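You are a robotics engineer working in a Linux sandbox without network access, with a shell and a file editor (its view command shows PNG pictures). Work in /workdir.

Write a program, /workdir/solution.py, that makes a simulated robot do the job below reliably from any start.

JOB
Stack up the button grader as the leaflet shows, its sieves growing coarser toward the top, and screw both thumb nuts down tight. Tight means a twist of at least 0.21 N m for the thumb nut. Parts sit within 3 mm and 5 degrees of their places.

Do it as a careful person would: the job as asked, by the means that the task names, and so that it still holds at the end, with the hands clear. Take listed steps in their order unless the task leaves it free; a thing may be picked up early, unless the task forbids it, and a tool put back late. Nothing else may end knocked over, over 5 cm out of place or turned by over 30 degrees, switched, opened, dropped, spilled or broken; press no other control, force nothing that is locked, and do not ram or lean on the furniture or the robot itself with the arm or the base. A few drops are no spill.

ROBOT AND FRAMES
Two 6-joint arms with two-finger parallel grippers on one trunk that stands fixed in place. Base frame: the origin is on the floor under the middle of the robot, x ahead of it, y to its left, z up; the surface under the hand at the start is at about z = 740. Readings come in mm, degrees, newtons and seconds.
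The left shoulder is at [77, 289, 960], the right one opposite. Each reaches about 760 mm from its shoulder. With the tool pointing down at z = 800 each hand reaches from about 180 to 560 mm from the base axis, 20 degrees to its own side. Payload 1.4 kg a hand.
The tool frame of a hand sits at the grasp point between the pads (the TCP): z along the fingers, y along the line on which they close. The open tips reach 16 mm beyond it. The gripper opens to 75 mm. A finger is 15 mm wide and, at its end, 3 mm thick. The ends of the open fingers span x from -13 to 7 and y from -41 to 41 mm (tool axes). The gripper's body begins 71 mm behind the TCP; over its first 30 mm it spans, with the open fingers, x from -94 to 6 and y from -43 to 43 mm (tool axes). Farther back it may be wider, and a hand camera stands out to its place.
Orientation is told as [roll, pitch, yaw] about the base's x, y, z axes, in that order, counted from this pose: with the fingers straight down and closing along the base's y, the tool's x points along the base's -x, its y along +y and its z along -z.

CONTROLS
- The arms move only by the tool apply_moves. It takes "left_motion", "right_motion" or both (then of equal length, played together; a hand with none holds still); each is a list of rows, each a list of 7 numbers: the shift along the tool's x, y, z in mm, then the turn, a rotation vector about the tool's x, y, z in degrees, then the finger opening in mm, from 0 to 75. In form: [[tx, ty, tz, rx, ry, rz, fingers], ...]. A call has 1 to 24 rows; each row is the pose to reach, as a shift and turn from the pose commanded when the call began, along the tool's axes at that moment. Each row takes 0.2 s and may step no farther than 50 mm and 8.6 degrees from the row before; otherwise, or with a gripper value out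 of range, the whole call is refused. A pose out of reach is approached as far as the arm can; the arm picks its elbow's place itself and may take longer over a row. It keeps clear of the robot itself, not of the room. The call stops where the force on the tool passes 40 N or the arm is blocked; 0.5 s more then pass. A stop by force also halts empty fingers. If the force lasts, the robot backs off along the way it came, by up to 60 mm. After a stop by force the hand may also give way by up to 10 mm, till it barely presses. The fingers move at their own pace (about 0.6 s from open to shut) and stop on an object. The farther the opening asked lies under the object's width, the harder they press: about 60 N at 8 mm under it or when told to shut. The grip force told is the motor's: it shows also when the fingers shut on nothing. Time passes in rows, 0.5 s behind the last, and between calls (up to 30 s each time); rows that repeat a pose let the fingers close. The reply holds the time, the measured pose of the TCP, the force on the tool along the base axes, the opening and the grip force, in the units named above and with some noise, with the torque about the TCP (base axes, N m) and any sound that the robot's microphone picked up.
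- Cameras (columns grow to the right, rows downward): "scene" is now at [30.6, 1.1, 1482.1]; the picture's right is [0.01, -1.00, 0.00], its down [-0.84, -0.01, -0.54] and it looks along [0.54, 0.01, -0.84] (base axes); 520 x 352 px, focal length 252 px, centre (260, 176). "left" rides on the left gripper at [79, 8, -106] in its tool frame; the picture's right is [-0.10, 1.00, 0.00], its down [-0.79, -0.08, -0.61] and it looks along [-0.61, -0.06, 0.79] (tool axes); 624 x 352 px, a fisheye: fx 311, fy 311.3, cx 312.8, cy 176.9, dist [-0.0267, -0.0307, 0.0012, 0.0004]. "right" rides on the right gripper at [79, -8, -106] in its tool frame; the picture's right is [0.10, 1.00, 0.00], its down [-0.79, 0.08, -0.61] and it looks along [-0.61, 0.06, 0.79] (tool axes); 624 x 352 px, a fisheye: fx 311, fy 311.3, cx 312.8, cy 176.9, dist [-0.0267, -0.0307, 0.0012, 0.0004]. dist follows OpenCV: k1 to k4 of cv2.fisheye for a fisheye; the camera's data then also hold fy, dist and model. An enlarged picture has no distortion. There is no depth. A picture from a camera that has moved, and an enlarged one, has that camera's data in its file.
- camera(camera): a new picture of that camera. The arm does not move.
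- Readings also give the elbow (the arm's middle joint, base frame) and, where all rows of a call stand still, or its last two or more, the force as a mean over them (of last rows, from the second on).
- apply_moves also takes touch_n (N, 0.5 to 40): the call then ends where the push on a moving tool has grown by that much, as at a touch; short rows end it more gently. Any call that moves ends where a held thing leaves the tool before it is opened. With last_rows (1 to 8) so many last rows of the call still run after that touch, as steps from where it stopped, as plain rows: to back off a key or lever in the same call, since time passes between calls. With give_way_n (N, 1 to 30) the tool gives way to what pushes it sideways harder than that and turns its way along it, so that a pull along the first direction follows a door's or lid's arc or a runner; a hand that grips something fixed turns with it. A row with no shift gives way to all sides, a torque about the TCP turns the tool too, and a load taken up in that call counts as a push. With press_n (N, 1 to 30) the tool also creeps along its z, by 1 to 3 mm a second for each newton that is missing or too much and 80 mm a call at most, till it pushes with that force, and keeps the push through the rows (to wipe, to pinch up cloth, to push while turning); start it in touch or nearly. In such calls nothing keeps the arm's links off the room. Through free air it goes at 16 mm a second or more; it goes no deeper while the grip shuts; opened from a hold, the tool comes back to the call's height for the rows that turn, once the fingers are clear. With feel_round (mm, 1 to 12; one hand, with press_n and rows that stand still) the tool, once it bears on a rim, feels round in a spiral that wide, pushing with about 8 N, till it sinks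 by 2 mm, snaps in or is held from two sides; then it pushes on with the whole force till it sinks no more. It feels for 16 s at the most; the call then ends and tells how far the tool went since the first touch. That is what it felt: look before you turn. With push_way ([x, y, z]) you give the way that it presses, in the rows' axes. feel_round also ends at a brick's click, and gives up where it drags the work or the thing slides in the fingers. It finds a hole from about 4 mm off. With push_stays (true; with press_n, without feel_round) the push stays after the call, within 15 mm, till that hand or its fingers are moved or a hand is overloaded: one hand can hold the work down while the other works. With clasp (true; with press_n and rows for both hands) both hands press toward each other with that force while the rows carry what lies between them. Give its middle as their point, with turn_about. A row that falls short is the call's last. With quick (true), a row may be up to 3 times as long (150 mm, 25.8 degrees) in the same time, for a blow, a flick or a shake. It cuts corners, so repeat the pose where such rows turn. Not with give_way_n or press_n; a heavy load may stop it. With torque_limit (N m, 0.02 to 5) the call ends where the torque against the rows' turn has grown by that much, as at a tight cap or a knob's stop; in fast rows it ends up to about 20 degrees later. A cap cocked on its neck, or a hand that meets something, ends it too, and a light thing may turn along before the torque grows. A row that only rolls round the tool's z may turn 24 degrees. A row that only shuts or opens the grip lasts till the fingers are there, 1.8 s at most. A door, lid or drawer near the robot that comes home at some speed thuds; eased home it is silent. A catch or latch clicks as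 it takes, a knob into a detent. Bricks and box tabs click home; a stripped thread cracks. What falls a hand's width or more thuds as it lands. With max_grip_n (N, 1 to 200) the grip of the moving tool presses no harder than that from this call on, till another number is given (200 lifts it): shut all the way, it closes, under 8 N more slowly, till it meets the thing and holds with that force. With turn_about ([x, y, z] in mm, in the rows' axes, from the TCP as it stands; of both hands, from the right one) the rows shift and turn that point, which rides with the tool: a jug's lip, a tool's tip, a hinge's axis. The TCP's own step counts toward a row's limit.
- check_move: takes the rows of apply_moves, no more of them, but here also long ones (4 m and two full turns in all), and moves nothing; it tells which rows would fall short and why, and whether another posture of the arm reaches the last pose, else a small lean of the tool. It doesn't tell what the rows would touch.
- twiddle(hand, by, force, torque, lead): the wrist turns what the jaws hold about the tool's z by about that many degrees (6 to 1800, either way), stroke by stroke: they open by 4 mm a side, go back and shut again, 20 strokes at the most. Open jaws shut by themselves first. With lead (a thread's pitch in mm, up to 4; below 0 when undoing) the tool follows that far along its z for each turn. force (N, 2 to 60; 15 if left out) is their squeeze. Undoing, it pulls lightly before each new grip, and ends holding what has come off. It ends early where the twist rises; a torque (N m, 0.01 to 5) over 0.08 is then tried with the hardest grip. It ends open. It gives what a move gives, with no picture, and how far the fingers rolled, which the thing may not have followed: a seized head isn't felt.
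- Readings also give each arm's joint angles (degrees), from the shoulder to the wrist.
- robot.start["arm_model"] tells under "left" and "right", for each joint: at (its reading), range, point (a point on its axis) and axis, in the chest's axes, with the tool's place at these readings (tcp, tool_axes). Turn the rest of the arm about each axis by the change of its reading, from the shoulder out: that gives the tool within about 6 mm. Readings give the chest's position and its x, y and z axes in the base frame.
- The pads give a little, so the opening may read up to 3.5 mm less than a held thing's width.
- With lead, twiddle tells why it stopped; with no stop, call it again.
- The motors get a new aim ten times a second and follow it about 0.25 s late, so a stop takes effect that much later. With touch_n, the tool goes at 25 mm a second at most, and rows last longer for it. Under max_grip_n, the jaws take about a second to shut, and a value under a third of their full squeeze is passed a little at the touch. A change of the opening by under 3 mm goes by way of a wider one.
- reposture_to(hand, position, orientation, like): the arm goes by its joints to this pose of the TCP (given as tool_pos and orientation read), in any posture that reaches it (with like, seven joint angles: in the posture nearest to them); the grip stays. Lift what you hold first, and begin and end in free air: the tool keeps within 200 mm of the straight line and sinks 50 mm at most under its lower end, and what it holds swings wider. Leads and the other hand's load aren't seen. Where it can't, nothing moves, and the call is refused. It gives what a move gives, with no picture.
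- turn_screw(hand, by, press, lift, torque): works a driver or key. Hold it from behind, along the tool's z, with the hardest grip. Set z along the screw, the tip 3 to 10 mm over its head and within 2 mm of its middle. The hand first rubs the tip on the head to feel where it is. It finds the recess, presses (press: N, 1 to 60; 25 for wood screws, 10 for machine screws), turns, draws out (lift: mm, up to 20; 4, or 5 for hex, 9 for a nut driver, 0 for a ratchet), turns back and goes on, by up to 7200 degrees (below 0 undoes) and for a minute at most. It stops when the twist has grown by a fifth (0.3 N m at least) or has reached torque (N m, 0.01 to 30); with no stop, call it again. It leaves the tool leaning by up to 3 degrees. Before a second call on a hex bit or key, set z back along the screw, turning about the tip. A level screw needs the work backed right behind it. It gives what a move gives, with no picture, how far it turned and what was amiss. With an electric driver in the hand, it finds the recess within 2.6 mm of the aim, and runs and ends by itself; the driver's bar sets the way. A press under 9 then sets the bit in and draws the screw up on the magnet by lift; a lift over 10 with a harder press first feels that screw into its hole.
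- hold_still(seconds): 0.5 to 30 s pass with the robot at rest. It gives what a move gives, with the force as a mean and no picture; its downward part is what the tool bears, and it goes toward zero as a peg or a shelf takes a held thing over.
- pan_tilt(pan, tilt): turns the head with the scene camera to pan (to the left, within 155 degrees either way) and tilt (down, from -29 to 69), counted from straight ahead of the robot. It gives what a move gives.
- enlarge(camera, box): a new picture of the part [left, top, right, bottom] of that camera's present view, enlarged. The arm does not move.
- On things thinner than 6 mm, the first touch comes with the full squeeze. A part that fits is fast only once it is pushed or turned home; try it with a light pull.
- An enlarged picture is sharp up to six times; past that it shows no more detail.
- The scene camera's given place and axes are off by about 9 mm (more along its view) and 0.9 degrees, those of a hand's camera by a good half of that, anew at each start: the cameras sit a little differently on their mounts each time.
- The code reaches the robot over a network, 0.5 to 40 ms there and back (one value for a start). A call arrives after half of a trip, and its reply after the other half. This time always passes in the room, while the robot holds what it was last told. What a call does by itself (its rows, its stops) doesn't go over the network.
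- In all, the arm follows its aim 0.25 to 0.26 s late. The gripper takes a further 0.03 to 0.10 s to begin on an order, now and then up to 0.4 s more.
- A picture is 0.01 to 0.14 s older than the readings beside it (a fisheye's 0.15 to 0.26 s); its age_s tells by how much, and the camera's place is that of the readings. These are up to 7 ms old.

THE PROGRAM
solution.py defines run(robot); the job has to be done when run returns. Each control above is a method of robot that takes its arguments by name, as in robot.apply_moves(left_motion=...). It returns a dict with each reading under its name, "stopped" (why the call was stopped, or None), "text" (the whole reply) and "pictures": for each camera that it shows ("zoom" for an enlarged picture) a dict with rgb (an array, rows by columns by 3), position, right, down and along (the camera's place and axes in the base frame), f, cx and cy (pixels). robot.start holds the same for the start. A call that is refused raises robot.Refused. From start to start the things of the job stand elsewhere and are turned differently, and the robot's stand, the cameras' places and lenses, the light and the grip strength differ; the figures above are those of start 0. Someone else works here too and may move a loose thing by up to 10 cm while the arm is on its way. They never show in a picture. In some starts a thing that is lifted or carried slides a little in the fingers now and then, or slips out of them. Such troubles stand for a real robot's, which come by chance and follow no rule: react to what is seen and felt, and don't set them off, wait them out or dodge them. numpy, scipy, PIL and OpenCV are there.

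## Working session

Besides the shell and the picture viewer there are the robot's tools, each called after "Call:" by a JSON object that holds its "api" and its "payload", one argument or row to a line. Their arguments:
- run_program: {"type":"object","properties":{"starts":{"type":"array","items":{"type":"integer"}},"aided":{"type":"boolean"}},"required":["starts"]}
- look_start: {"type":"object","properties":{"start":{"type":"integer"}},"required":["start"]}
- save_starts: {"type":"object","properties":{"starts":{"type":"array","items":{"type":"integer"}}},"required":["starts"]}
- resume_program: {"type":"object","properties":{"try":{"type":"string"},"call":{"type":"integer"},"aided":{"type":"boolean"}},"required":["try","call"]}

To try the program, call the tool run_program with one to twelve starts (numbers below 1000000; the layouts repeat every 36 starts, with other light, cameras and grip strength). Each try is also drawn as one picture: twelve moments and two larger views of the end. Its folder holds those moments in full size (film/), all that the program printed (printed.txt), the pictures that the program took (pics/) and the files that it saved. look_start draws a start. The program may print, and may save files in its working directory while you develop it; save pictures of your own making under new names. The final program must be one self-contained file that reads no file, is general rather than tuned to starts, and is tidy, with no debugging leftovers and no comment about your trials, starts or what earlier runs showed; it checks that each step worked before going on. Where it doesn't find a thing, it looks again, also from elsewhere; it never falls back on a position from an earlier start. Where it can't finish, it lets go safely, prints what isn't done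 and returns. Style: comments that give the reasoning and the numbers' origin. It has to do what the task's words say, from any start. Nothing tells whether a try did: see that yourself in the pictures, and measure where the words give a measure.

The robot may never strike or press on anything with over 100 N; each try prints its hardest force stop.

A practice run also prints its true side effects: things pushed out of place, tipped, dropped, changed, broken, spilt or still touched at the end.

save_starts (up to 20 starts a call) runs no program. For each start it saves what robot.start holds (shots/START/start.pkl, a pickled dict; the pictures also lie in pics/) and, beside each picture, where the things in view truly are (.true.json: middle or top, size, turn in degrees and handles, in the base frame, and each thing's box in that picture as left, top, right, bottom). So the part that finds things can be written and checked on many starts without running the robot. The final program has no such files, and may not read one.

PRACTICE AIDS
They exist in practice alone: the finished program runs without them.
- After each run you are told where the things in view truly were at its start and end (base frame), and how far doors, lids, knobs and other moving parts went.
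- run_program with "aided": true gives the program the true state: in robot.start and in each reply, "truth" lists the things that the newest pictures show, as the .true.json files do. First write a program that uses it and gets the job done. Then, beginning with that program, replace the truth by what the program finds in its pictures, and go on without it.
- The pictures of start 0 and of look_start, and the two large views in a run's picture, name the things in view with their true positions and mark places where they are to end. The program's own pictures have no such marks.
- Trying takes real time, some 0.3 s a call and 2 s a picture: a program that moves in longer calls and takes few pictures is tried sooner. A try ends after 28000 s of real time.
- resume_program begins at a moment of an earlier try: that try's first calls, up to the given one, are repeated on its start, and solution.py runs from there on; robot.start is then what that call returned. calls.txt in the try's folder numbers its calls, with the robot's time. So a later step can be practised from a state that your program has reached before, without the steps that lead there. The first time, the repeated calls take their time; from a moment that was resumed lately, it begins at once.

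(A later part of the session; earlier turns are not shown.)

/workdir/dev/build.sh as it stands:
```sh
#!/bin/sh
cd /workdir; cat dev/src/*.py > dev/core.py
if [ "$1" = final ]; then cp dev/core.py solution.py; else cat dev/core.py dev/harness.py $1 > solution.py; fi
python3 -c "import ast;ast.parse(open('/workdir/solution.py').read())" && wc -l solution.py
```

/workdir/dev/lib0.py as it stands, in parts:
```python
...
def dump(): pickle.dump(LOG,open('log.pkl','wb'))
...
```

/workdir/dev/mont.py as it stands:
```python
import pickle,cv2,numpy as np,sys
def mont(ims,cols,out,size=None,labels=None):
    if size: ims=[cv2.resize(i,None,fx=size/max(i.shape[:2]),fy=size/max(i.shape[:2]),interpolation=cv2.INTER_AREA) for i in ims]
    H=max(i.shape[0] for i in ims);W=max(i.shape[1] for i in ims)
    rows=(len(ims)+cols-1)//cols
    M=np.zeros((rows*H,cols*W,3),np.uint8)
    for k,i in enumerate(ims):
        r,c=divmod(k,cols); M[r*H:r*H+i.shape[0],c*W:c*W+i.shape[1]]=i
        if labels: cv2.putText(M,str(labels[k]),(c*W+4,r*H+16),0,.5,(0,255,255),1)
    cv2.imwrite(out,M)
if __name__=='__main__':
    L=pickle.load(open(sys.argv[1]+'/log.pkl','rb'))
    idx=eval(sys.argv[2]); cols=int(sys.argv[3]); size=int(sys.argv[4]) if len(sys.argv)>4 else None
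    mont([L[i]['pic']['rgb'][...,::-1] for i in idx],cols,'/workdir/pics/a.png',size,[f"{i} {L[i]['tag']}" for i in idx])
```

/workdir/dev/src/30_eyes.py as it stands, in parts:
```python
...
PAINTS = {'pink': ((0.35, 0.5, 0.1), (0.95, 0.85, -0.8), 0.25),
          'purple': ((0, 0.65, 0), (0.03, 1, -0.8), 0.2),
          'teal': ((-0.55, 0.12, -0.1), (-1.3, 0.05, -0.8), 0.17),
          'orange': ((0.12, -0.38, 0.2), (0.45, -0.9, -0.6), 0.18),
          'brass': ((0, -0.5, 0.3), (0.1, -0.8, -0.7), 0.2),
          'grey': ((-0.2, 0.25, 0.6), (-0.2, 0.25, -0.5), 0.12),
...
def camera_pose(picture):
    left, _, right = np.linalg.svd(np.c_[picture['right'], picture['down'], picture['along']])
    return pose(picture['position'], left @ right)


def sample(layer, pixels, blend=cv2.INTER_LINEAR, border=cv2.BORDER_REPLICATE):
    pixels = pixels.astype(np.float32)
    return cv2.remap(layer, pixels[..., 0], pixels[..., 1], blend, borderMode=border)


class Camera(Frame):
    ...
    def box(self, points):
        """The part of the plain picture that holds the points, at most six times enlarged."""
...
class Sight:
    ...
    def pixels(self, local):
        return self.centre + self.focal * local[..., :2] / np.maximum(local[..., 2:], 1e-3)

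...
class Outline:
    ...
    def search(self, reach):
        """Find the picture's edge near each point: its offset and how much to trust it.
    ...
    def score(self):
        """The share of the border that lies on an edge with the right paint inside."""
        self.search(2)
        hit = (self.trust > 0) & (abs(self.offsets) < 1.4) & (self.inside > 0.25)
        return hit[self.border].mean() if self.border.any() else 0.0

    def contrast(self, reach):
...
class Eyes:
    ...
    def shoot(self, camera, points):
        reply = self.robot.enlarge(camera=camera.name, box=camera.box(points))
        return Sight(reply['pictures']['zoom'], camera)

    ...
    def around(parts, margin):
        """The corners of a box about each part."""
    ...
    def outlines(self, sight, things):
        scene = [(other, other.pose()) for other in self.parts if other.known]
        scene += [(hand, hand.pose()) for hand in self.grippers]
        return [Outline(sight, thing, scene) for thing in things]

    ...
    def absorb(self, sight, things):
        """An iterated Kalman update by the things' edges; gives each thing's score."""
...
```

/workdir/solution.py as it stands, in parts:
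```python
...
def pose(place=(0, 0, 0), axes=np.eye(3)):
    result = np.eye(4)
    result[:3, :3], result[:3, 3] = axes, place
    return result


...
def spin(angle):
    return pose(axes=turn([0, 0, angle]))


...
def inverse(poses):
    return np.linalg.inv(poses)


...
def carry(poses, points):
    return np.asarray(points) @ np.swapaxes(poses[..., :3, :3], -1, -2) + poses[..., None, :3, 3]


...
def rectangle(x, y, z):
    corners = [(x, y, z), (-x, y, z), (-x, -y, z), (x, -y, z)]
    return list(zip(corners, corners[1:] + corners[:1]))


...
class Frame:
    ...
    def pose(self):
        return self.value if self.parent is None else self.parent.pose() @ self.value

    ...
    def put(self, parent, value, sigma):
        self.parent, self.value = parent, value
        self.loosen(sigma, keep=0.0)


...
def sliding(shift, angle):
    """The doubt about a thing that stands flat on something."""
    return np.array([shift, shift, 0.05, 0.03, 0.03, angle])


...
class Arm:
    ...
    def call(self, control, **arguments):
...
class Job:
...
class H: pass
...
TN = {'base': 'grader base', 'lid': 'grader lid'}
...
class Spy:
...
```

Call:
{"api": "run_program", "payload": {
  "starts": [2,4,5,8,10,13,14,16,19,45],
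  "aided": true
}}

```text
start 2: the program ran to its end; ended at 41 s after 50 calls; force stops 0; side effects: none; picture: runs/012_start2/film.png
truly, at the start (base frame, mm): grader base middle [510.0, 24.0, 828.0], turned -104.0 degrees; catch pan middle [333.0, -157.0, 755.0], turned 72.0 degrees; pink sieve middle [621.0, 213.0, 755.0], turned -98.0 degrees; teal sieve middle [471.0, -174.0, 755.0], turned -92.0 degrees; orange sieve middle [329.0, 177.0, 755.0], turned -98.0 degrees; purple sieve middle [625.0, -214.0, 755.0], turned 113.0 degrees; grader lid middle [467.0, 229.0, 757.0], turned -85.0 degrees; clamp bar middle [379.0, 14.0, 746.0], turned -95.0 degrees; collar middle [353.0, 300.0, 745.0], turned -91.0 degrees; collar middle [323.0, -1.0, 745.0], turned -30.0 degrees; thumb nut middle [309.0, 55.0, 750.0], turned -85.0 degrees; thumb nut middle [298.0, -57.0, 750.0], turned -95.0 degrees; teal box left front ear middle [354.0, -321.0, 741.0], turned to -0.0 degrees (shut 90.0, open 0.0); teal box left side middle [443.0, -321.0, 741.0], turned to 0.0 degrees (shut 90.0, open 0.0); teal box left back ear middle [529.0, -321.0, 741.0], turned to 0.0 degrees (shut 90.0, open 0.0); teal box inner wall middle [305.0, -450.0, 741.0], turned to -0.0 degrees (shut 90.0, open 0.0)
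truly, at the end (base frame, mm): grader base middle [510.0, 24.0, 828.0], turned -104.0 degrees; catch pan middle [333.0, -157.0, 755.0], turned 72.0 degrees; pink sieve middle [621.0, 213.0, 755.0], turned -98.0 degrees; teal sieve middle [471.0, -174.0, 755.0], turned -92.0 degrees; orange sieve middle [329.0, 177.0, 755.0], turned -98.0 degrees; purple sieve middle [625.0, -214.0, 755.0], turned 113.0 degrees; grader lid middle [467.0, 229.0, 757.0], turned -85.0 degrees; clamp bar middle [379.0, 14.0, 746.0], turned -95.0 degrees; collar middle [353.0, 300.0, 745.0], turned -91.0 degrees; collar middle [323.0, -1.0, 745.0], turned -30.0 degrees; thumb nut middle [309.0, 55.0, 750.0], turned -85.0 degrees; thumb nut middle [298.0, -57.0, 750.0], turned -95.0 degrees; teal box inner wall middle [305.0, -450.0, 741.0], turned to -0.0 degrees (shut 90.0, open 0.0); teal box wall top middle [331.0, -450.0, 741.0], turned to -0.0 degrees (shut 90.0, open 0.0); teal box front wall middle [356.0, -450.0, 741.0], turned to -0.0 degrees (shut 90.0, open 0.0); blue t-shirt middle [399.0, 460.0, 762.0], its own corners (two of the hem, then the upper outer ends) [[373.0, 476.0, 741.0], [416.0, 428.0, 776.0], [413.0, 380.0, 773.0], [363.0, 561.0, 746.0]], the middle of its top edge [502.0, 398.0, 744.0], 25% lying open
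truly, parts that move: teal box left front ear turns from 90 (shut) to 0 (open) degrees: -0 at the start, -0 to -0 on the way, -0 at the end; teal box left side turns from 90 (shut) to 0 (open) degrees: 0 at the start, 0 to 0 on the way, 0 at the end; teal box left back ear turns from 90 (shut) to 0 (open) degrees: 0 at the start, 0 to 0 on the way, 0 at the end; teal box inner wall turns from 90 (shut) to 0 (open) degrees: -0 at the start, -0 to -0 on the way, -0 at the end; teal box wall top turns from 90 (shut) to 0 (open) degrees: -0 at the start, -0 to -0 on the way, -0 at the end; teal box front wall turns from 90 (shut) to 0 (open) degrees: -0 at the start, -0 to -0 on the way, -0 at the end; teal box right front ear turns from 90 (shut) to 0 (open) degrees: -0 at the start, -0 to -0 on the way, -0 at the end

start 4: the program ran to its end; ended at 40 s after 50 calls; force stops 0; side effects: none; picture: runs/012_start4/film.png
truly, at the start (base frame, mm): grader base middle [575.0, 3.0, 828.0], turned 76.0 degrees; catch pan middle [349.0, -226.0, 755.0], turned -178.0 degrees; pink sieve middle [641.0, 210.0, 755.0], turned -98.0 degrees; teal sieve middle [472.0, -181.0, 755.0], turned -92.0 degrees; orange sieve middle [335.0, 216.0, 755.0], turned 30.0 degrees; purple sieve middle [626.0, -202.0, 755.0], turned 52.0 degrees; grader lid middle [475.0, 205.0, 757.0], turned -6.0 degrees; clamp bar middle [386.0, 46.0, 746.0], turned -81.0 degrees; collar middle [300.0, -90.0, 745.0], turned -26.0 degrees; collar middle [466.0, -57.0, 745.0], turned 144.0 degrees; thumb nut middle [355.0, -75.0, 750.0], turned 26.0 degrees; thumb nut middle [299.0, 79.0, 750.0], turned 53.0 degrees; teal box left front ear middle [354.0, -321.0, 741.0],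 turned to -0.0 degrees (shut 90.0, open 0.0); teal box left side middle [443.0, -321.0, 741.0], turned to 0.0 degrees (shut 90.0, open 0.0); teal box left back ear middle [529.0, -321.0, 741.0], turned to 0.0 degrees (shut 90.0, open 0.0); blue t-shirt middle [399.0, 461.0, 762.0], its own corners (two of the hem, then the upper outer ends) [[372.0, 476.0, 741.0], [416.0, 428.0, 776.0], [413.0, 380.0, 773.0], [363.0, 561.0, 746.0]], the middle of its top edge [502.0, 398.0, 744.0], 25% lying open
truly, at the end (base frame, mm): grader base middle [575.0, 3.0, 828.0], turned 76.0 degrees; catch pan middle [349.0, -226.0, 755.0], turned -178.0 degrees; pink sieve middle [641.0, 210.0, 755.0], turned -98.0 degrees; teal sieve middle [472.0, -181.0, 755.0], turned -92.0 degrees; orange sieve middle [335.0, 216.0, 755.0], turned 30.0 degrees; purple sieve middle [626.0, -202.0, 755.0], turned 52.0 degrees; grader lid middle [475.0, 205.0, 757.0], turned -6.0 degrees; clamp bar middle [386.0, 46.0, 746.0], turned -81.0 degrees; collar middle [300.0, -90.0, 745.0], turned -26.0 degrees; collar middle [466.0, -57.0, 745.0], turned 144.0 degrees; thumb nut middle [355.0, -75.0, 750.0], turned 26.0 degrees; thumb nut middle [299.0, 79.0, 750.0], turned 53.0 degrees; teal box inner wall middle [305.0, -450.0, 741.0], turned to -0.0 degrees (shut 90.0, open 0.0); teal box wall top middle [331.0, -450.0, 741.0], turned to -0.0 degrees (shut 90.0, open 0.0); teal box front wall middle [357.0, -450.0, 741.0], turned to -0.0 degrees (shut 90.0, open 0.0); blue t-shirt middle [399.0, 461.0, 762.0], its own corners (two of the hem, then the upper outer ends) [[372.0, 476.0, 741.0], [416.0, 428.0, 776.0], [413.0, 380.0, 773.0], [363.0, 561.0, 746.0]], the middle of its top edge [502.0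, 398.0, 744.0], 25% lying open
truly, parts that move: teal box left front ear turns from 90 (shut) to 0 (open) degrees: -0 at the start, -0 to -0 on the way, -0 at the end; teal box left side turns from 90 (shut) to 0 (open) degrees: 0 at the start, 0 to 0 on the way, 0 at the end; teal box left back ear turns from 90 (shut) to 0 (open) degrees: 0 at the start, 0 to 0 on the way, 0 at the end; teal box inner wall turns from 90 (shut) to 0 (open) degrees: -0 at the start, -0 to -0 on the way, -0 at the end; teal box wall top turns from 90 (shut) to 0 (open) degrees: -0 at the start, -0 to -0 on the way, -0 at the end; teal box front wall turns from 90 (shut) to 0 (open) degrees: -0 at the start, -0 to -0 on the way, -0 at the end

start 5: the program ran to its end; ended at 39 s after 50 calls; force stops 0; side effects: none; picture: runs/012_start5/film.png
truly, at the start (base frame, mm): grader base middle [477.0, 118.0, 828.0], turned -97.0 degrees; catch pan middle [273.0, -113.0, 755.0], turned -153.0 degrees; pink sieve middle [584.0, 307.0, 755.0], turned 148.0 degrees; teal sieve middle [424.0, -86.0, 755.0], turned -86.0 degrees; orange sieve middle [254.0, 270.0, 755.0], turned -86.0 degrees; purple sieve middle [581.0, -136.0, 755.0], turned 8.0 degrees; grader lid middle [390.0, 314.0, 757.0], turned -102.0 degrees; clamp bar middle [606.0, 94.0, 746.0], turned -96.0 degrees; collar middle [266.0, 181.0, 745.0], turned 64.0 degrees; collar middle [260.0, 78.0, 745.0], turned 6.0 degrees; thumb nut middle [345.0, 220.0, 750.0], turned 20.0 degrees; thumb nut middle [265.0, -11.0, 750.0], turned 21.0 degrees; teal box left front ear middle [304.0, -221.0, 741.0], turned to -0.0 degrees (shut 90.0, open 0.0); teal box left side middle [393.0, -221.0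, 741.0], turned to 0.0 degrees (shut 90.0, open 0.0); blue t-shirt middle [349.0, 560.0, 762.0], its own corners (two of the hem, then the upper outer ends) [[323.0, 576.0, 741.0], [366.0, 528.0, 776.0], [363.0, 480.0, 773.0], [313.0, 661.0, 746.0]], the middle of its top edge [452.0, 498.0, 744.0], 25% lying open; teal box left back ear middle [479.0, -221.0, 741.0], turned to 0.0 degrees (shut 90.0, open 0.0)
truly, at the end (base frame, mm): grader base middle [477.0, 118.0, 828.0], turned -97.0 degrees; catch pan middle [273.0, -113.0, 755.0], turned -153.0 degrees; pink sieve middle [584.0, 307.0, 755.0], turned 148.0 degrees; teal sieve middle [424.0, -86.0, 755.0], turned -86.0 degrees; orange sieve middle [254.0, 270.0, 755.0], turned -86.0 degrees; purple sieve middle [581.0, -136.0, 755.0], turned 8.0 degrees; grader lid middle [390.0, 314.0, 757.0], turned -102.0 degrees; clamp bar middle [606.0, 94.0, 746.0], turned -96.0 degrees; collar middle [266.0, 181.0, 745.0], turned 64.0 degrees; collar middle [260.0, 78.0, 745.0], turned 6.0 degrees; thumb nut middle [345.0, 220.0, 750.0], turned 20.0 degrees; thumb nut middle [265.0, -11.0, 750.0], turned 21.0 degrees; teal box right front ear middle [304.0, -479.0, 741.0], turned to -0.0 degrees (shut 90.0, open 0.0); orange button case middle [285.0, -585.0, 750.0], turned -86.0 degrees; blue t-shirt middle [349.0, 560.0, 762.0], its own corners (two of the hem, then the upper outer ends) [[323.0, 576.0, 741.0], [366.0, 528.0, 776.0], [363.0, 480.0, 773.0], [313.0, 661.0, 746.0]], the middle of its top edge [452.0, 498.0, 744.0], 25% lying open; teal box inner wall middle [255.0, -350.0, 741.0], turned to -0.0 degrees (shut 90.0, open 0.0)
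truly, parts that move: teal box left front ear turns from 90 (shut) to 0 (open) degrees: -0 at the start, -0 to -0 on the way, -0 at the end; teal box left side turns from 90 (shut) to 0 (open) degrees: 0 at the start, 0 to 0 on the way, 0 at the end; teal box left back ear turns from 90 (shut) to 0 (open) degrees: 0 at the start, 0 to 0 on the way, 0 at the end; teal box right front ear turns from 90 (shut) to 0 (open) degrees: -0 at the start, -0 to -0 on the way, -0 at the end; teal box inner wall turns from 90 (shut) to 0 (open) degrees: -0 at the start, -0 to -0 on the way, -0 at the end; teal box wall top turns from 90 (shut) to 0 (open) degrees: -0 at the start, -0 to -0 on the way, -0 at the end; teal box front wall turns from 90 (shut) to 0 (open) degrees: -0 at the start, -0 to -0 on the way, -0 at the end

start 8: the program ran to its end; ended at 41 s after 50 calls; force stops 0; side effects: none; picture: runs/012_start8/film.png
truly, at the start (base frame, mm): grader base middle [526.0, 106.0, 828.0], turned -17.0 degrees; catch pan middle [337.0, -100.0, 755.0], turned 90.0 degrees; pink sieve middle [615.0, 283.0, 755.0], turned 27.0 degrees; teal sieve middle [473.0, -160.0, 755.0], turned -106.0 degrees; orange sieve middle [308.0, 266.0, 755.0], turned 88.0 degrees; purple sieve middle [623.0, -126.0, 755.0], turned 101.0 degrees; grader lid middle [450.0, 258.0, 757.0], turned -174.0 degrees; clamp bar middle [374.0, 92.0, 746.0], turned -79.0 degrees; collar middle [481.0, -24.0, 745.0], turned 135.0 degrees; collar middle [619.0, -14.0, 745.0], turned -40.0 degrees; thumb nut middle [274.0, -14.0, 750.0], turned -106.0 degrees; thumb nut middle [305.0, 169.0, 750.0], turned 4.0 degrees; teal box left front ear middle [354.0, -271.0, 741.0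], turned to -0.0 degrees (shut 90.0, open 0.0); teal box left side middle [443.0, -271.0, 741.0], turned to 0.0 degrees (shut 90.0, open 0.0); teal box left back ear middle [529.0, -271.0, 741.0], turned to 0.0 degrees (shut 90.0, open 0.0); teal box inner wall middle [305.0, -400.0, 741.0], turned to -0.0 degrees (shut 90.0, open 0.0)
truly, at the end (base frame, mm): grader base middle [526.0, 106.0, 828.0], turned -17.0 degrees; catch pan middle [337.0, -100.0, 755.0], turned 90.0 degrees; pink sieve middle [615.0, 283.0, 755.0], turned 27.0 degrees; teal sieve middle [473.0, -160.0, 755.0], turned -106.0 degrees; orange sieve middle [308.0, 266.0, 755.0], turned 88.0 degrees; purple sieve middle [623.0, -126.0, 755.0], turned 101.0 degrees; grader lid middle [450.0, 258.0, 757.0], turned -174.0 degrees; clamp bar middle [374.0, 92.0, 746.0], turned -79.0 degrees; collar middle [481.0, -24.0, 745.0], turned 135.0 degrees; collar middle [619.0, -14.0, 745.0], turned -40.0 degrees; thumb nut middle [274.0, -14.0, 750.0], turned -106.0 degrees; thumb nut middle [305.0, 169.0, 750.0], turned 4.0 degrees; teal box inner wall middle [305.0, -400.0, 741.0], turned to -0.0 degrees (shut 90.0, open 0.0); teal box wall top middle [331.0, -400.0, 741.0], turned to -0.0 degrees (shut 90.0, open 0.0); teal box right front ear middle [354.0, -529.0, 741.0], turned to -0.0 degrees (shut 90.0, open 0.0); blue t-shirt middle [399.0, 510.0, 762.0], its own corners (two of the hem, then the upper outer ends) [[373.0, 526.0, 741.0], [416.0, 478.0, 776.0], [413.0, 430.0, 773.0], [363.0, 611.0, 746.0]], the middle of its top edge [502.0, 448.0, 744.0], 25% lying open
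truly, parts that move: teal box left front ear turns from 90 (shut) to 0 (open) degrees: -0 at the start, -0 to -0 on the way, -0 at the end; teal box left side turns from 90 (shut) to 0 (open) degrees: 0 at the start, 0 to 0 on the way, 0 at the end; teal box left back ear turns from 90 (shut) to 0 (open) degrees: 0 at the start, 0 to 0 on the way, 0 at the end; teal box inner wall turns from 90 (shut) to 0 (open) degrees: -0 at the start, -0 to -0 on the way, -0 at the end; teal box wall top turns from 90 (shut) to 0 (open) degrees: -0 at the start, -0 to -0 on the way, -0 at the end; teal box right front ear turns from 90 (shut) to 0 (open) degrees: -0 at the start, -0 to -0 on the way, -0 at the end; teal box front wall turns from 90 (shut) to 0 (open) degrees: -0 at the start, -0 to -0 on the way, -0 at the end

start 10: the program ran to its end; ended at 41 s after 50 calls; force stops 0; side effects: none; picture: runs/012_start10/film.png
truly, at the start (base frame, mm): grader base middle [529.0, 77.0, 828.0], turned 94.0 degrees; catch pan middle [251.0, -114.0, 755.0], turned 120.0 degrees; pink sieve middle [588.0, 259.0, 755.0], turned -98.0 degrees; teal sieve middle [406.0, -140.0, 755.0], turned -75.0 degrees; orange sieve middle [289.0, 253.0, 755.0], turned -112.0 degrees; purple sieve middle [578.0, -99.0, 755.0], turned 22.0 degrees; grader lid middle [420.0, 260.0, 757.0], turned -90.0 degrees; clamp bar middle [380.0, 73.0, 746.0], turned -45.0 degrees; collar middle [500.0, 341.0, 745.0], turned -40.0 degrees; collar middle [240.0, 79.0, 745.0], turned 62.0 degrees; thumb nut middle [240.0, 150.0, 750.0], turned -154.0 degrees; thumb nut middle [255.0, -11.0, 750.0], turned -95.0 degrees; teal box left front ear middle [304.0, -271.0, 741.0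], turned to -0.0 degrees (shut 90.0, open 0.0); teal box left side middle [393.0, -271.0, 741.0], turned to 0.0 degrees (shut 90.0, open 0.0); blue t-shirt middle [349.0, 510.0, 762.0], its own corners (two of the hem, then the upper outer ends) [[323.0, 526.0, 741.0], [366.0, 478.0, 776.0], [363.0, 430.0, 773.0], [313.0, 611.0, 746.0]], the middle of its top edge [452.0, 448.0, 744.0], 25% lying open; teal box left back ear middle [479.0, -271.0, 741.0], turned to 0.0 degrees (shut 90.0, open 0.0)
truly, at the end (base frame, mm): grader base middle [529.0, 77.0, 828.0], turned 94.0 degrees; catch pan middle [251.0, -114.0, 755.0], turned 120.0 degrees; pink sieve middle [588.0, 259.0, 755.0], turned -98.0 degrees; teal sieve middle [406.0, -140.0, 755.0], turned -75.0 degrees; orange sieve middle [289.0, 253.0, 755.0], turned -112.0 degrees; purple sieve middle [578.0, -99.0, 755.0], turned 22.0 degrees; grader lid middle [420.0, 260.0, 757.0], turned -90.0 degrees; clamp bar middle [380.0, 73.0, 746.0], turned -45.0 degrees; collar middle [240.0, 79.0, 745.0], turned 62.0 degrees; thumb nut middle [240.0, 150.0, 750.0], turned -154.0 degrees; thumb nut middle [255.0, -11.0, 750.0], turned -95.0 degrees; blue t-shirt middle [349.0, 510.0, 762.0], its own corners (two of the hem, then the upper outer ends) [[323.0, 526.0, 741.0], [366.0, 478.0, 776.0], [363.0, 430.0, 773.0], [313.0, 611.0, 746.0]], the middle of its top edge [452.0, 448.0, 744.0], 25% lying open; teal box inner wall middle [255.0, -400.0, 741.0], turned to -0.0 degrees (shut 90.0, open 0.0); teal box wall top middle [281.0, -400.0, 741.0], turned to -0.0 degrees (shut 90.0, open 0.0); teal box right front ear middle [304.0, -529.0, 741.0], turned to -0.0 degrees (shut 90.0, open 0.0); teal box front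 wall middle [306.0, -400.0, 741.0], turned to -0.0 degrees (shut 90.0, open 0.0)
truly, parts that move: teal box left front ear turns from 90 (shut) to 0 (open) degrees: -0 at the start, -0 to -0 on the way, -0 at the end; teal box left side turns from 90 (shut) to 0 (open) degrees: 0 at the start, 0 to 0 on the way, 0 at the end; teal box left back ear turns from 90 (shut) to 0 (open) degrees: 0 at the start, 0 to 0 on the way, 0 at the end; teal box inner wall turns from 90 (shut) to 0 (open) degrees: -0 at the start, -0 to -0 on the way, -0 at the end; teal box wall top turns from 90 (shut) to 0 (open) degrees: -0 at the start, -0 to -0 on the way, -0 at the end; teal box right front ear turns from 90 (shut) to 0 (open) degrees: -0 at the start, -0 to -0 on the way, -0 at the end; teal box front wall turns from 90 (shut) to 0 (open) degrees: -0 at the start, -0 to -0 on the way, -0 at the end

start 13: the program ran to its end; ended at 40 s after 50 calls; force stops 0; side effects: none; picture: runs/012_start13/film.png
truly, at the start (base frame, mm): grader base middle [636.0, 7.0, 828.0], turned 57.0 degrees; catch pan middle [367.0, -206.0, 755.0], turned -90.0 degrees; pink sieve middle [688.0, 219.0, 755.0], turned -103.0 degrees; teal sieve middle [520.0, -160.0, 755.0], turned -90.0 degrees; orange sieve middle [371.0, 179.0, 755.0], turned -88.0 degrees; purple sieve middle [655.0, -192.0, 755.0], turned 116.0 degrees; grader lid middle [512.0, 204.0, 757.0], turned -96.0 degrees; clamp bar middle [463.0, 44.0, 746.0], turned -90.0 degrees; collar middle [346.0, 51.0, 745.0], turned 2.0 degrees; collar middle [322.0, -73.0, 745.0], turned -94.0 degrees; thumb nut middle [398.0, 88.0, 750.0], turned 103.0 degrees; thumb nut middle [383.0, -67.0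, 750.0], turned -57.0 degrees; teal box inner wall middle [355.0, -450.0, 741.0], turned to -0.0 degrees (shut 90.0, open 0.0); teal box wall top middle [381.0, -450.0, 741.0], turned to -0.0 degrees (shut 90.0, open 0.0); teal box front wall middle [406.0, -450.0, 741.0], turned to -0.0 degrees (shut 90.0, open 0.0); teal box right front ear middle [404.0, -579.0, 741.0], turned to -0.0 degrees (shut 90.0, open 0.0)
truly, at the end (base frame, mm): grader base middle [636.0, 7.0, 828.0], turned 57.0 degrees; catch pan middle [367.0, -206.0, 755.0], turned -90.0 degrees; pink sieve middle [688.0, 219.0, 755.0], turned -103.0 degrees; teal sieve middle [520.0, -160.0, 755.0], turned -90.0 degrees; orange sieve middle [371.0, 179.0, 755.0], turned -88.0 degrees; purple sieve middle [655.0, -192.0, 755.0], turned 116.0 degrees; grader lid middle [512.0, 204.0, 757.0], turned -96.0 degrees; clamp bar middle [463.0, 44.0, 746.0], turned -90.0 degrees; collar middle [346.0, 51.0, 745.0], turned 2.0 degrees; collar middle [322.0, -73.0, 745.0], turned -94.0 degrees; thumb nut middle [398.0, 88.0, 750.0], turned 103.0 degrees; thumb nut middle [383.0, -67.0, 750.0], turned -57.0 degrees; teal box inner wall middle [355.0, -450.0, 741.0], turned to -0.0 degrees (shut 90.0, open 0.0); teal box wall top middle [381.0, -450.0, 741.0], turned to -0.0 degrees (shut 90.0, open 0.0); teal box front wall middle [406.0, -450.0, 741.0], turned to -0.0 degrees (shut 90.0, open 0.0); blue t-shirt middle [449.0, 460.0, 762.0], its own corners (two of the hem, then the upper outer ends) [[423.0, 476.0, 741.0], [466.0, 428.0, 776.0], [463.0, 380.0, 773.0], [413.0, 561.0, 746.0]], the middle of its top edge [552.0, 398.0, 744.0], 25% lying open
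truly, parts that move: teal box inner wall turns from 90 (shut) to 0 (open) degrees: -0 at the start, -0 to -0 on the way, -0 at the end; teal box wall top turns from 90 (shut) to 0 (open) degrees: -0 at the start, -0 to -0 on the way, -0 at the end; teal box front wall turns from 90 (shut) to 0 (open) degrees: -0 at the start, -0 to -0 on the way, -0 at the end; teal box right front ear turns from 90 (shut) to 0 (open) degrees: -0 at the start, -0 to -0 on the way, -0 at the end; teal box left front ear turns from 90 (shut) to 0 (open) degrees: -0 at the start, -0 to -0 on the way, -0 at the end; teal box left side turns from 90 (shut) to 0 (open) degrees: 0 at the start, 0 to 0 on the way, 0 at the end; teal box left back ear turns from 90 (shut) to 0 (open) degrees: 0 at the start, 0 to 0 on the way, 0 at the end

start 14: the program ran to its end; ended at 40 s after 50 calls; force stops 0; side effects: none; picture: runs/012_start14/film.png
truly, at the start (base frame, mm): grader base middle [559.0, 108.0, 828.0], turned -5.0 degrees; catch pan middle [340.0, -60.0, 755.0], turned -90.0 degrees; pink sieve middle [564.0, 276.0, 755.0], turned -94.0 degrees; teal sieve middle [469.0, -60.0, 755.0], turned 84.0 degrees; orange sieve middle [325.0, 403.0, 755.0], turned -175.0 degrees; purple sieve middle [605.0, -57.0, 755.0], turned -86.0 degrees; grader lid middle [437.0, 273.0, 757.0], turned -95.0 degrees; clamp bar middle [401.0, 100.0, 746.0], turned 98.0 degrees; collar middle [327.0, 125.0, 745.0], turned -177.0 degrees; collar middle [322.0, -160.0, 745.0], turned 20.0 degrees; thumb nut middle [323.0, 241.0, 750.0], turned 22.0 degrees; thumb nut middle [320.0, 78.0, 750.0], turned -110.0 degrees; teal box left front ear middle [354.0, -221.0, 741.0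], turned to -0.0 degrees (shut 90.0, open 0.0); teal box left side middle [443.0, -221.0, 741.0], turned to 0.0 degrees (shut 90.0, open 0.0); teal box inner wall middle [305.0, -350.0, 741.0], turned to -0.0 degrees (shut 90.0, open 0.0); teal box wall top middle [331.0, -350.0, 741.0], turned to -0.0 degrees (shut 90.0, open 0.0)
truly, at the end (base frame, mm): grader base middle [559.0, 108.0, 828.0], turned -5.0 degrees; catch pan middle [340.0, -60.0, 755.0], turned -90.0 degrees; pink sieve middle [564.0, 276.0, 755.0], turned -94.0 degrees; teal sieve middle [469.0, -60.0, 755.0], turned 84.0 degrees; orange sieve middle [325.0, 403.0, 755.0], turned -175.0 degrees; purple sieve middle [605.0, -57.0, 755.0], turned -86.0 degrees; grader lid middle [437.0, 273.0, 757.0], turned -95.0 degrees; clamp bar middle [401.0, 100.0, 746.0], turned 98.0 degrees; collar middle [327.0, 125.0, 745.0], turned -177.0 degrees; collar middle [322.0, -160.0, 745.0], turned 20.0 degrees; thumb nut middle [323.0, 241.0, 750.0], turned 22.0 degrees; thumb nut middle [320.0, 78.0, 750.0], turned -110.0 degrees; teal box right front ear middle [354.0, -479.0, 741.0], turned to -0.0 degrees (shut 90.0, open 0.0); orange button case middle [335.0, -585.0, 750.0], turned -86.0 degrees; teal box inner wall middle [305.0, -350.0, 741.0], turned to -0.0 degrees (shut 90.0, open 0.0); blue t-shirt middle [399.0, 561.0, 762.0], its own corners (two of the hem, then the upper outer ends) [[372.0, 576.0, 741.0], [416.0, 528.0, 776.0], [413.0, 480.0, 773.0], [363.0, 661.0, 746.0]], the middle of its top edge [502.0, 498.0, 744.0], 25% lying open
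truly, parts that move: teal box left front ear turns from 90 (shut) to 0 (open) degrees: -0 at the start, -0 to -0 on the way, -0 at the end; teal box left side turns from 90 (shut) to 0 (open) degrees: 0 at the start, 0 to 0 on the way, 0 at the end; teal box inner wall turns from 90 (shut) to 0 (open) degrees: -0 at the start, -0 to -0 on the way, -0 at the end; teal box wall top turns from 90 (shut) to 0 (open) degrees: -0 at the start, -0 to -0 on the way, -0 at the end; teal box right front ear turns from 90 (shut) to 0 (open) degrees: -0 at the start, -0 to -0 on the way, -0 at the end; teal box left back ear turns from 90 (shut) to 0 (open) degrees: 0 at the start, 0 to 0 on the way, 0 at the end; teal box front wall turns from 90 (shut) to 0 (open) degrees: -0 at the start, -0 to -0 on the way, -0 at the end

start 16: the program ran to its end; ended at 40 s after 50 calls; force stops 0; side effects: none; picture: runs/012_start16/film.png
truly, at the start (base frame, mm): grader base middle [532.0, 110.0, 828.0], turned -177.0 degrees; catch pan middle [326.0, -106.0, 755.0], turned -97.0 degrees; pink sieve middle [615.0, 270.0, 755.0], turned -83.0 degrees; teal sieve middle [486.0, -91.0, 755.0], turned -91.0 degrees; orange sieve middle [340.0, 231.0, 755.0], turned -88.0 degrees; purple sieve middle [608.0, -104.0, 755.0], turned 96.0 degrees; grader lid middle [457.0, 270.0, 757.0], turned -89.0 degrees; clamp bar middle [392.0, 75.0, 746.0], turned -87.0 degrees; collar middle [651.0, 53.0, 745.0], turned -95.0 degrees; collar middle [321.0, -204.0, 745.0], turned 35.0 degrees; thumb nut middle [299.0, -7.0, 750.0], turned -133.0 degrees; thumb nut middle [409.0, -201.0, 750.0], turned -53.0 degrees; teal box left front ear middle [354.0, -271.0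, 741.0], turned to -0.0 degrees (shut 90.0, open 0.0); teal box left side middle [443.0, -271.0, 741.0], turned to 0.0 degrees (shut 90.0, open 0.0); blue t-shirt middle [399.0, 510.0, 762.0], its own corners (two of the hem, then the upper outer ends) [[373.0, 526.0, 741.0], [416.0, 478.0, 776.0], [413.0, 430.0, 773.0], [363.0, 611.0, 746.0]], the middle of its top edge [502.0, 448.0, 744.0], 25% lying open; teal box inner wall middle [305.0, -400.0, 741.0], turned to -0.0 degrees (shut 90.0, open 0.0)
truly, at the end (base frame, mm): grader base middle [532.0, 110.0, 828.0], turned -177.0 degrees; catch pan middle [326.0, -106.0, 755.0], turned -97.0 degrees; pink sieve middle [615.0, 270.0, 755.0], turned -83.0 degrees; teal sieve middle [486.0, -91.0, 755.0], turned -91.0 degrees; orange sieve middle [340.0, 231.0, 755.0], turned -88.0 degrees; purple sieve middle [608.0, -104.0, 755.0], turned 96.0 degrees; grader lid middle [457.0, 270.0, 757.0], turned -89.0 degrees; clamp bar middle [392.0, 75.0, 746.0], turned -87.0 degrees; collar middle [651.0, 53.0, 745.0], turned -95.0 degrees; collar middle [321.0, -204.0, 745.0], turned 35.0 degrees; thumb nut middle [299.0, -7.0, 750.0], turned -133.0 degrees; thumb nut middle [409.0, -201.0, 750.0], turned -53.0 degrees; teal box inner wall middle [305.0, -400.0, 741.0], turned to -0.0 degrees (shut 90.0, open 0.0); teal box wall top middle [331.0, -400.0, 741.0], turned to -0.0 degrees (shut 90.0, open 0.0); blue t-shirt middle [399.0, 510.0, 762.0], its own corners (two of the hem, then the upper outer ends) [[373.0, 526.0, 741.0], [416.0, 478.0, 776.0], [413.0, 430.0, 773.0], [363.0, 611.0, 746.0]], the middle of its top edge [502.0, 448.0, 744.0], 25% lying open; teal box right front ear middle [354.0, -529.0, 741.0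], turned to -0.0 degrees (shut 90.0, open 0.0)
truly, parts that move: teal box left front ear turns from 90 (shut) to 0 (open) degrees: -0 at the start, -0 to -0 on the way, -0 at the end; teal box left side turns from 90 (shut) to 0 (open) degrees: 0 at the start, 0 to 0 on the way, 0 at the end; teal box inner wall turns from 90 (shut) to 0 (open) degrees: -0 at the start, -0 to -0 on the way, -0 at the end; teal box wall top turns from 90 (shut) to 0 (open) degrees: -0 at the start, -0 to -0 on the way, -0 at the end; teal box right front ear turns from 90 (shut) to 0 (open) degrees: -0 at the start, -0 to -0 on the way, -0 at the end; teal box front wall turns from 90 (shut) to 0 (open) degrees: -0 at the start, -0 to -0 on the way, -0 at the end; teal box left back ear turns from 90 (shut) to 0 (open) degrees: 0 at the start, 0 to 0 on the way, 0 at the end

start 19: the program ran to its end; ended at 41 s after 50 calls; force stops 0; side effects: none; picture: runs/012_start19/film.png
truly, at the start (base frame, mm): grader base middle [554.0, 73.0, 828.0], turned -82.0 degrees; catch pan middle [392.0, -150.0, 755.0], turned -89.0 degrees; pink sieve middle [659.0, 281.0, 755.0], turned -82.0 degrees; teal sieve middle [520.0, -128.0, 755.0], turned -85.0 degrees; orange sieve middle [338.0, 282.0, 755.0], turned 93.0 degrees; purple sieve middle [657.0, -169.0, 755.0], turned 111.0 degrees; grader lid middle [486.0, 256.0, 757.0], turned -153.0 degrees; clamp bar middle [448.0, 77.0, 746.0], turned -86.0 degrees; collar middle [358.0, 97.0, 745.0], turned 168.0 degrees; collar middle [371.0, -37.0, 745.0], turned 151.0 degrees; thumb nut middle [662.0, 102.0, 750.0], turned 156.0 degrees; thumb nut middle [702.0, -17.0, 750.0], turned -135.0 degrees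; teal box left front ear middle [404.0, -271.0, 741.0], turned to -0.0 degrees (shut 90.0, open 0.0); teal box left side middle [493.0, -271.0, 741.0], turned to 0.0 degrees (shut 90.0, open 0.0); teal box inner wall middle [355.0, -400.0, 741.0], turned to -0.0 degrees (shut 90.0, open 0.0); teal box wall top middle [381.0, -400.0, 741.0], turned to -0.0 degrees (shut 90.0, open 0.0)
truly, at the end (base frame, mm): grader base middle [554.0, 73.0, 828.0], turned -82.0 degrees; catch pan middle [392.0, -150.0, 755.0], turned -89.0 degrees; pink sieve middle [659.0, 281.0, 755.0], turned -82.0 degrees; teal sieve middle [520.0, -128.0, 755.0], turned -85.0 degrees; orange sieve middle [338.0, 282.0, 755.0], turned 93.0 degrees; purple sieve middle [657.0, -169.0, 755.0], turned 111.0 degrees; grader lid middle [486.0, 256.0, 757.0], turned -153.0 degrees; clamp bar middle [448.0, 77.0, 746.0], turned -86.0 degrees; collar middle [358.0, 97.0, 745.0], turned 168.0 degrees; collar middle [371.0, -37.0, 745.0], turned 151.0 degrees; thumb nut middle [662.0, 102.0, 750.0], turned 156.0 degrees; thumb nut middle [702.0, -17.0, 750.0], turned -135.0 degrees; teal box inner wall middle [355.0, -400.0, 741.0], turned to -0.0 degrees (shut 90.0, open 0.0); teal box wall top middle [381.0, -400.0, 741.0], turned to -0.0 degrees (shut 90.0, open 0.0); teal box right front ear middle [404.0, -529.0, 741.0], turned to -0.0 degrees (shut 90.0, open 0.0); teal box front wall middle [407.0, -400.0, 741.0], turned to -0.0 degrees (shut 90.0, open 0.0)
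truly, parts that move: teal box left front ear turns from 90 (shut) to 0 (open) degrees: -0 at the start, -0 to -0 on the way, -0 at the end; teal box left side turns from 90 (shut) to 0 (open) degrees: 0 at the start, 0 to 0 on the way, 0 at the end; teal box inner wall turns from 90 (shut) to 0 (open) degrees: -0 at the start, -0 to -0 on the way, -0 at the end; teal box wall top turns from 90 (shut) to 0 (open) degrees: -0 at the start, -0 to -0 on the way, -0 at the end; teal box right front ear turns from 90 (shut) to 0 (open) degrees: -0 at the start, -0 to -0 on the way, -0 at the end; teal box front wall turns from 90 (shut) to 0 (open) degrees: -0 at the start, -0 to -0 on the way, -0 at the end; teal box left back ear turns from 90 (shut) to 0 (open) degrees: 0 at the start, 0 to 0 on the way, 0 at the end

start 45: the program ran to its end; ended at 41 s after 50 calls; force stops 0; side effects: none; picture: runs/012_start45/film.png
truly, at the start (base frame, mm): grader base middle [637.0, 93.0, 828.0], turned -179.0 degrees; catch pan middle [322.0, -164.0, 755.0], turned 11.0 degrees; pink sieve middle [666.0, 254.0, 755.0], turned -98.0 degrees; teal sieve middle [510.0, -149.0, 755.0], turned -89.0 degrees; orange sieve middle [373.0, 276.0, 755.0], turned -94.0 degrees; purple sieve middle [683.0, -162.0, 755.0], turned 93.0 degrees; grader lid middle [520.0, 239.0, 757.0], turned -81.0 degrees; clamp bar middle [468.0, 81.0, 746.0], turned -109.0 degrees; collar middle [461.0, -66.0, 745.0], turned -17.0 degrees; collar middle [370.0, -31.0, 745.0], turned 75.0 degrees; thumb nut middle [346.0, 152.0, 750.0], turned 7.0 degrees; thumb nut middle [315.0, 41.0, 750.0], turned -123.0 degrees; teal box left front ear middle [404.0, -271.0, 741.0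], turned to -0.0 degrees (shut 90.0, open 0.0); teal box left side middle [493.0, -271.0, 741.0], turned to 0.0 degrees (shut 90.0, open 0.0); teal box inner wall middle [355.0, -400.0, 741.0], turned to -0.0 degrees (shut 90.0, open 0.0); teal box wall top middle [381.0, -400.0, 741.0], turned to -0.0 degrees (shut 90.0, open 0.0)
truly, at the end (base frame, mm): grader base middle [637.0, 93.0, 828.0], turned -179.0 degrees; catch pan middle [322.0, -164.0, 755.0], turned 11.0 degrees; pink sieve middle [666.0, 254.0, 755.0], turned -98.0 degrees; teal sieve middle [510.0, -149.0, 755.0], turned -89.0 degrees; orange sieve middle [373.0, 276.0, 755.0], turned -94.0 degrees; purple sieve middle [683.0, -162.0, 755.0], turned 93.0 degrees; grader lid middle [520.0, 239.0, 757.0], turned -81.0 degrees; clamp bar middle [468.0, 81.0, 746.0], turned -109.0 degrees; collar middle [461.0, -66.0, 745.0], turned -17.0 degrees; collar middle [370.0, -31.0, 745.0], turned 75.0 degrees; thumb nut middle [346.0, 152.0, 750.0], turned 7.0 degrees; thumb nut middle [315.0, 41.0, 750.0], turned -123.0 degrees; teal box inner wall middle [355.0, -400.0, 741.0], turned to -0.0 degrees (shut 90.0, open 0.0); teal box wall top middle [381.0, -400.0, 741.0], turned to -0.0 degrees (shut 90.0, open 0.0); teal box right front ear middle [404.0, -529.0, 741.0], turned to -0.0 degrees (shut 90.0, open 0.0); teal box front wall middle [406.0, -400.0, 741.0], turned to -0.0 degrees (shut 90.0, open 0.0)
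truly, parts that move: teal box left front ear turns from 90 (shut) to 0 (open) degrees: -0 at the start, -0 to -0 on the way, -0 at the end; teal box left side turns from 90 (shut) to 0 (open) degrees: 0 at the start, 0 to 0 on the way, 0 at the end; teal box inner wall turns from 90 (shut) to 0 (open) degrees: -0 at the start, -0 to -0 on the way, -0 at the end; teal box wall top turns from 90 (shut) to 0 (open) degrees: -0 at the start, -0 to -0 on the way, -0 at the end; teal box right front ear turns from 90 (shut) to 0 (open) degrees: -0 at the start, -0 to -0 on the way, -0 at the end; teal box front wall turns from 90 (shut) to 0 (open) degrees: -0 at the start, -0 to -0 on the way, -0 at the end; teal box left back ear turns from 90 (shut) to 0 (open) degrees: 0 at the start, 0 to 0 on the way, 0 at the end
```

```bash
cd /workdir/dev; cat > bed.py <<'EOF'
import sys,pickle,glob,os,shutil,numpy as np,cv2
sys.path.insert(0,'/workdir')
import solution as S
RUNS=sorted(glob.glob('/workdir/runs/012_*'),key=lambda d:int(d.split('start')[1]))
class Bed:
    class Refused(Exception): pass
    def __init__(s,d):
        s.start,s.log=pickle.load(open(d+'/log.pkl','rb'));s.scene=s.log[3][2]['pictures']['scene']
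        s.tiles=[l[2]['pictures']['zoom'] for l in s.log[4:24]];s.rest=s.log[24:]
        s.truth=s.log[3][2]['truth']
    def enlarge(s,camera,box):
        if camera!='scene': return s.next
        k=min(520/(box[2]-box[0]),352/(box[3]-box[1]));c=s.scene;f=c['f']*k
        cx=260-((box[0]+box[2])/2-c['cx'])*k;cy=176-((box[1]+box[3])/2-c['cy'])*k
        out=np.zeros((352,520,3),np.uint8)
        for t in [c]+s.tiles:
            r=t['f']/f;im=t['rgb'] if r<1.3 else cv2.GaussianBlur(t['rgb'],(0,0),.4*r)
            M=np.float32([[r,0,t['cx']-.5-(cx-.5)*r],[0,r,t['cy']-.5-(cy-.5)*r]])
            w=cv2.warpAffine(im,M,(520,352),flags=cv2.WARP_INVERSE_MAP|cv2.INTER_LINEAR,borderMode=cv2.BORDER_REPLICATE)
            m=cv2.warpAffine(np.ones(im.shape[:2],np.uint8),M,(520,352),flags=cv2.WARP_INVERSE_MAP|cv2.INTER_NEAREST)>0;out[m]=w[m]
        return dict(pictures=dict(zoom=dict(c,rgb=out,f=f,cx=cx,cy=cy)),truth=s.truth)
    def views(s,j):
        for name,k,r in s.rest:
            arm=j.arms[0 if ('left_motion' in k or k.get('hand')=='left' or k.get('camera')=='left') else 1] if name!='hold_still' else arm
            if name=='enlarge': s.next=r;yield arm
            else: s.any=lambda:r;arm.call('any')
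def job(d):
    b=Bed(d);S.H.dir='/workdir/pics/bed'+d.split('start')[1];shutil.rmtree(S.H.dir,ignore_errors=True);os.makedirs(S.H.dir);S.H.out=None;S.H.pic=0;S.H.truth=b.truth
    j=S.Job(S.Spy(b))
    for a,l in zip(j.arms,b.log): b.any=lambda:l[2];a.call('any')
    j.scene=S.Camera(j.belief,'scene',b.scene,None,S.camera_pose(b.scene),[6,6,10,.7,.7,.7])
    return b,j
EOF
cat > col1.py <<'EOF'
from bed import *
T={}
def collect(j,sight,things,tag):
    for l in j.eyes.outlines(sight,things):
        if l.border.sum()<8: continue
        l.search(2)
        if ((l.trust>0)&(abs(l.offsets)<1.4))[l.border].mean()<.6: continue
        p=(l.pixels-2.6*l.normals)[l.border][None]
        T.setdefault(l.thing.shape.colour if hasattr(l.thing,'name') else 'hand',[]).append(S.sample(sight.tone,p)[0])
        if hasattr(l.thing,'name'): T.setdefault('out',[]).append(S.sample(sight.tone,(l.pixels+5*l.normals)[l.border][None])[0])
for d in RUNS:
    b,j=job(d);used=[]
    for p in j.parts:
        t=[t for t in b.truth if t['name']==S.TN.get(p.name,p.name) and t not in used]
        if not t: continue
        t=t[0];used.append(t);p.put(None,S.pose([*t['centre'][:2],740])@S.spin(t['yaw']),S.sliding(.5,.7));p.known=True
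    s=j.eyes.shoot(j.scene,[(x,y,740) for x in(250,700) for y in(-330,330)]);j.eyes.absorb(s,[p for p in j.parts if p.known])
    for p in j.parts:
        if p.known: s=j.eyes.shoot(j.scene,j.eyes.around([p],20));j.eyes.absorb(s,[p]);collect(j,s,[p],'s')
    for arm in b.views(j):
        s=j.eyes.shoot(arm.camera,[[0,0,0]]);th=[l.thing for l in j.eyes.outlines(s,[p for p in j.parts if p.known]) if l.border.sum()>10]
        j.eyes.absorb(s,th);collect(j,s,th,'h')
        for y in (-1,1):
            P=[(4.2,y*(arm.width/2+k),z) for k,z in((3,-10),(8,-25),(10,-35),(13,-45),(15,-50))]
            u=s.pixels(S.carry(S.inverse(arm.camera.pose())@arm.pose(),P));T.setdefault('hand',[]).append(S.sample(s.tone,u[None])[0])
    print(d[-8:],j.scene.wood,j.arms[0].camera.wood,j.arms[1].camera.wood)
pickle.dump(T,open('tones.pkl','wb'))
EOF
python3 - <<'EOF'
import re
s=open('src/30_eyes.py').read()
s=s.replace("""        self.search(2)
        hit = (self.trust > 0) & (abs(self.offsets) < 1.4) & (self.inside > 0.25)
        return hit[self.border].mean() if self.border.any() else 0.0
""","""        if not self.border.any():
            return 0.0
        self.search(2)
        hit = (self.trust > 0) & (abs(self.offsets) < 1.4) & (self.inside > 0.25)
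        return hit[self.border].mean()
""")
open('src/30_eyes.py','w').write(s)
EOF
./build.sh; time python3 col1.py; cat > plot_t.py <<'EOF'
import pickle,numpy as np,cv2,sys
sys.path.insert(0,'/workdir');import solution as S
T=pickle.load(open('tones.pkl','rb'));ims=[]
for k,v in T.items():
    v=np.vstack(v);v=v[np.random.permutation(len(v))[:4000]]
    for ax in (1,2):
        im=np.full((300,300,3),255,np.uint8)
        px=lambda t:(int(150+t[0]*75*(1 if ax==1 else 1)),int(150-t[1]*100) if ax==1 else int(80-t[2]*75))
        for g in np.arange(-3,3.1,.5):
            cv2.line(im,px([g,-9,-9]),px([g,9,9]),(215,215,215) if g else (0,0,0));cv2.line(im,px([-9,g,g]),px([9,g,g]),(215,215,215) if g else (0,0,0))
        for t in v: cv2.circle(im,px(t),0,(200,0,0))
        P=S.PAINTS.get({'hand':'dark','out':'wood'}.get(k,k));cv2.line(im,px(P[0]),px(P[1]),(0,0,255),1)
        cv2.putText(im,k+(' rg/bg' if ax==1 else ' rg/L'),(3,14),0,.5,(0,0,0));cv2.rectangle(im,(0,0),(299,299),(0,0,0));ims.append(im)
from mont import mont
mont(ims,6,'../pics/a.png')
EOF
python3 plot_t.py
```

```text
1082 solution.py
2_start2 [ 0.2  -0.3   4.74] [ 0.19 -0.3   4.5 ] [ 0.15 -0.28  4.7 ]
2_start4 [ 0.18 -0.25  5.  ] [ 0.22 -0.28  5.09] [ 0.17 -0.27  5.01]
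2_start5 [ 0.21 -0.28  4.79] [ 0.2  -0.28  4.81] [ 0.21 -0.29  4.93]
2_start8 [ 0.21 -0.33  4.75] [ 0.21 -0.3   4.78] [ 0.19 -0.3   4.82]
_start10 [ 0.24 -0.28  4.99] [ 0.23 -0.28  4.87] [ 0.23 -0.27  5.07]
_start13 [ 0.18 -0.29  4.82] [ 0.14 -0.26  4.78] [ 0.17 -0.31  4.73]
_start14 [ 0.14 -0.2   5.07] [ 0.19 -0.24  4.9 ] [ 0.16 -0.19  4.99]
_start16 [ 0.2  -0.31  4.79] [ 0.23 -0.31  4.82] [ 0.21 -0.32  4.7 ]
_start19 [ 0.17 -0.24  4.87] [ 0.17 -0.21  4.94] [ 0.15 -0.22  4.83]
_start45 [ 0.19 -0.28  4.98] [ 0.15 -0.24  4.92] [ 0.17 -0.25  5.  ]
real	1m15.278s
user	1m39.714s
sys	0m2.136s
```

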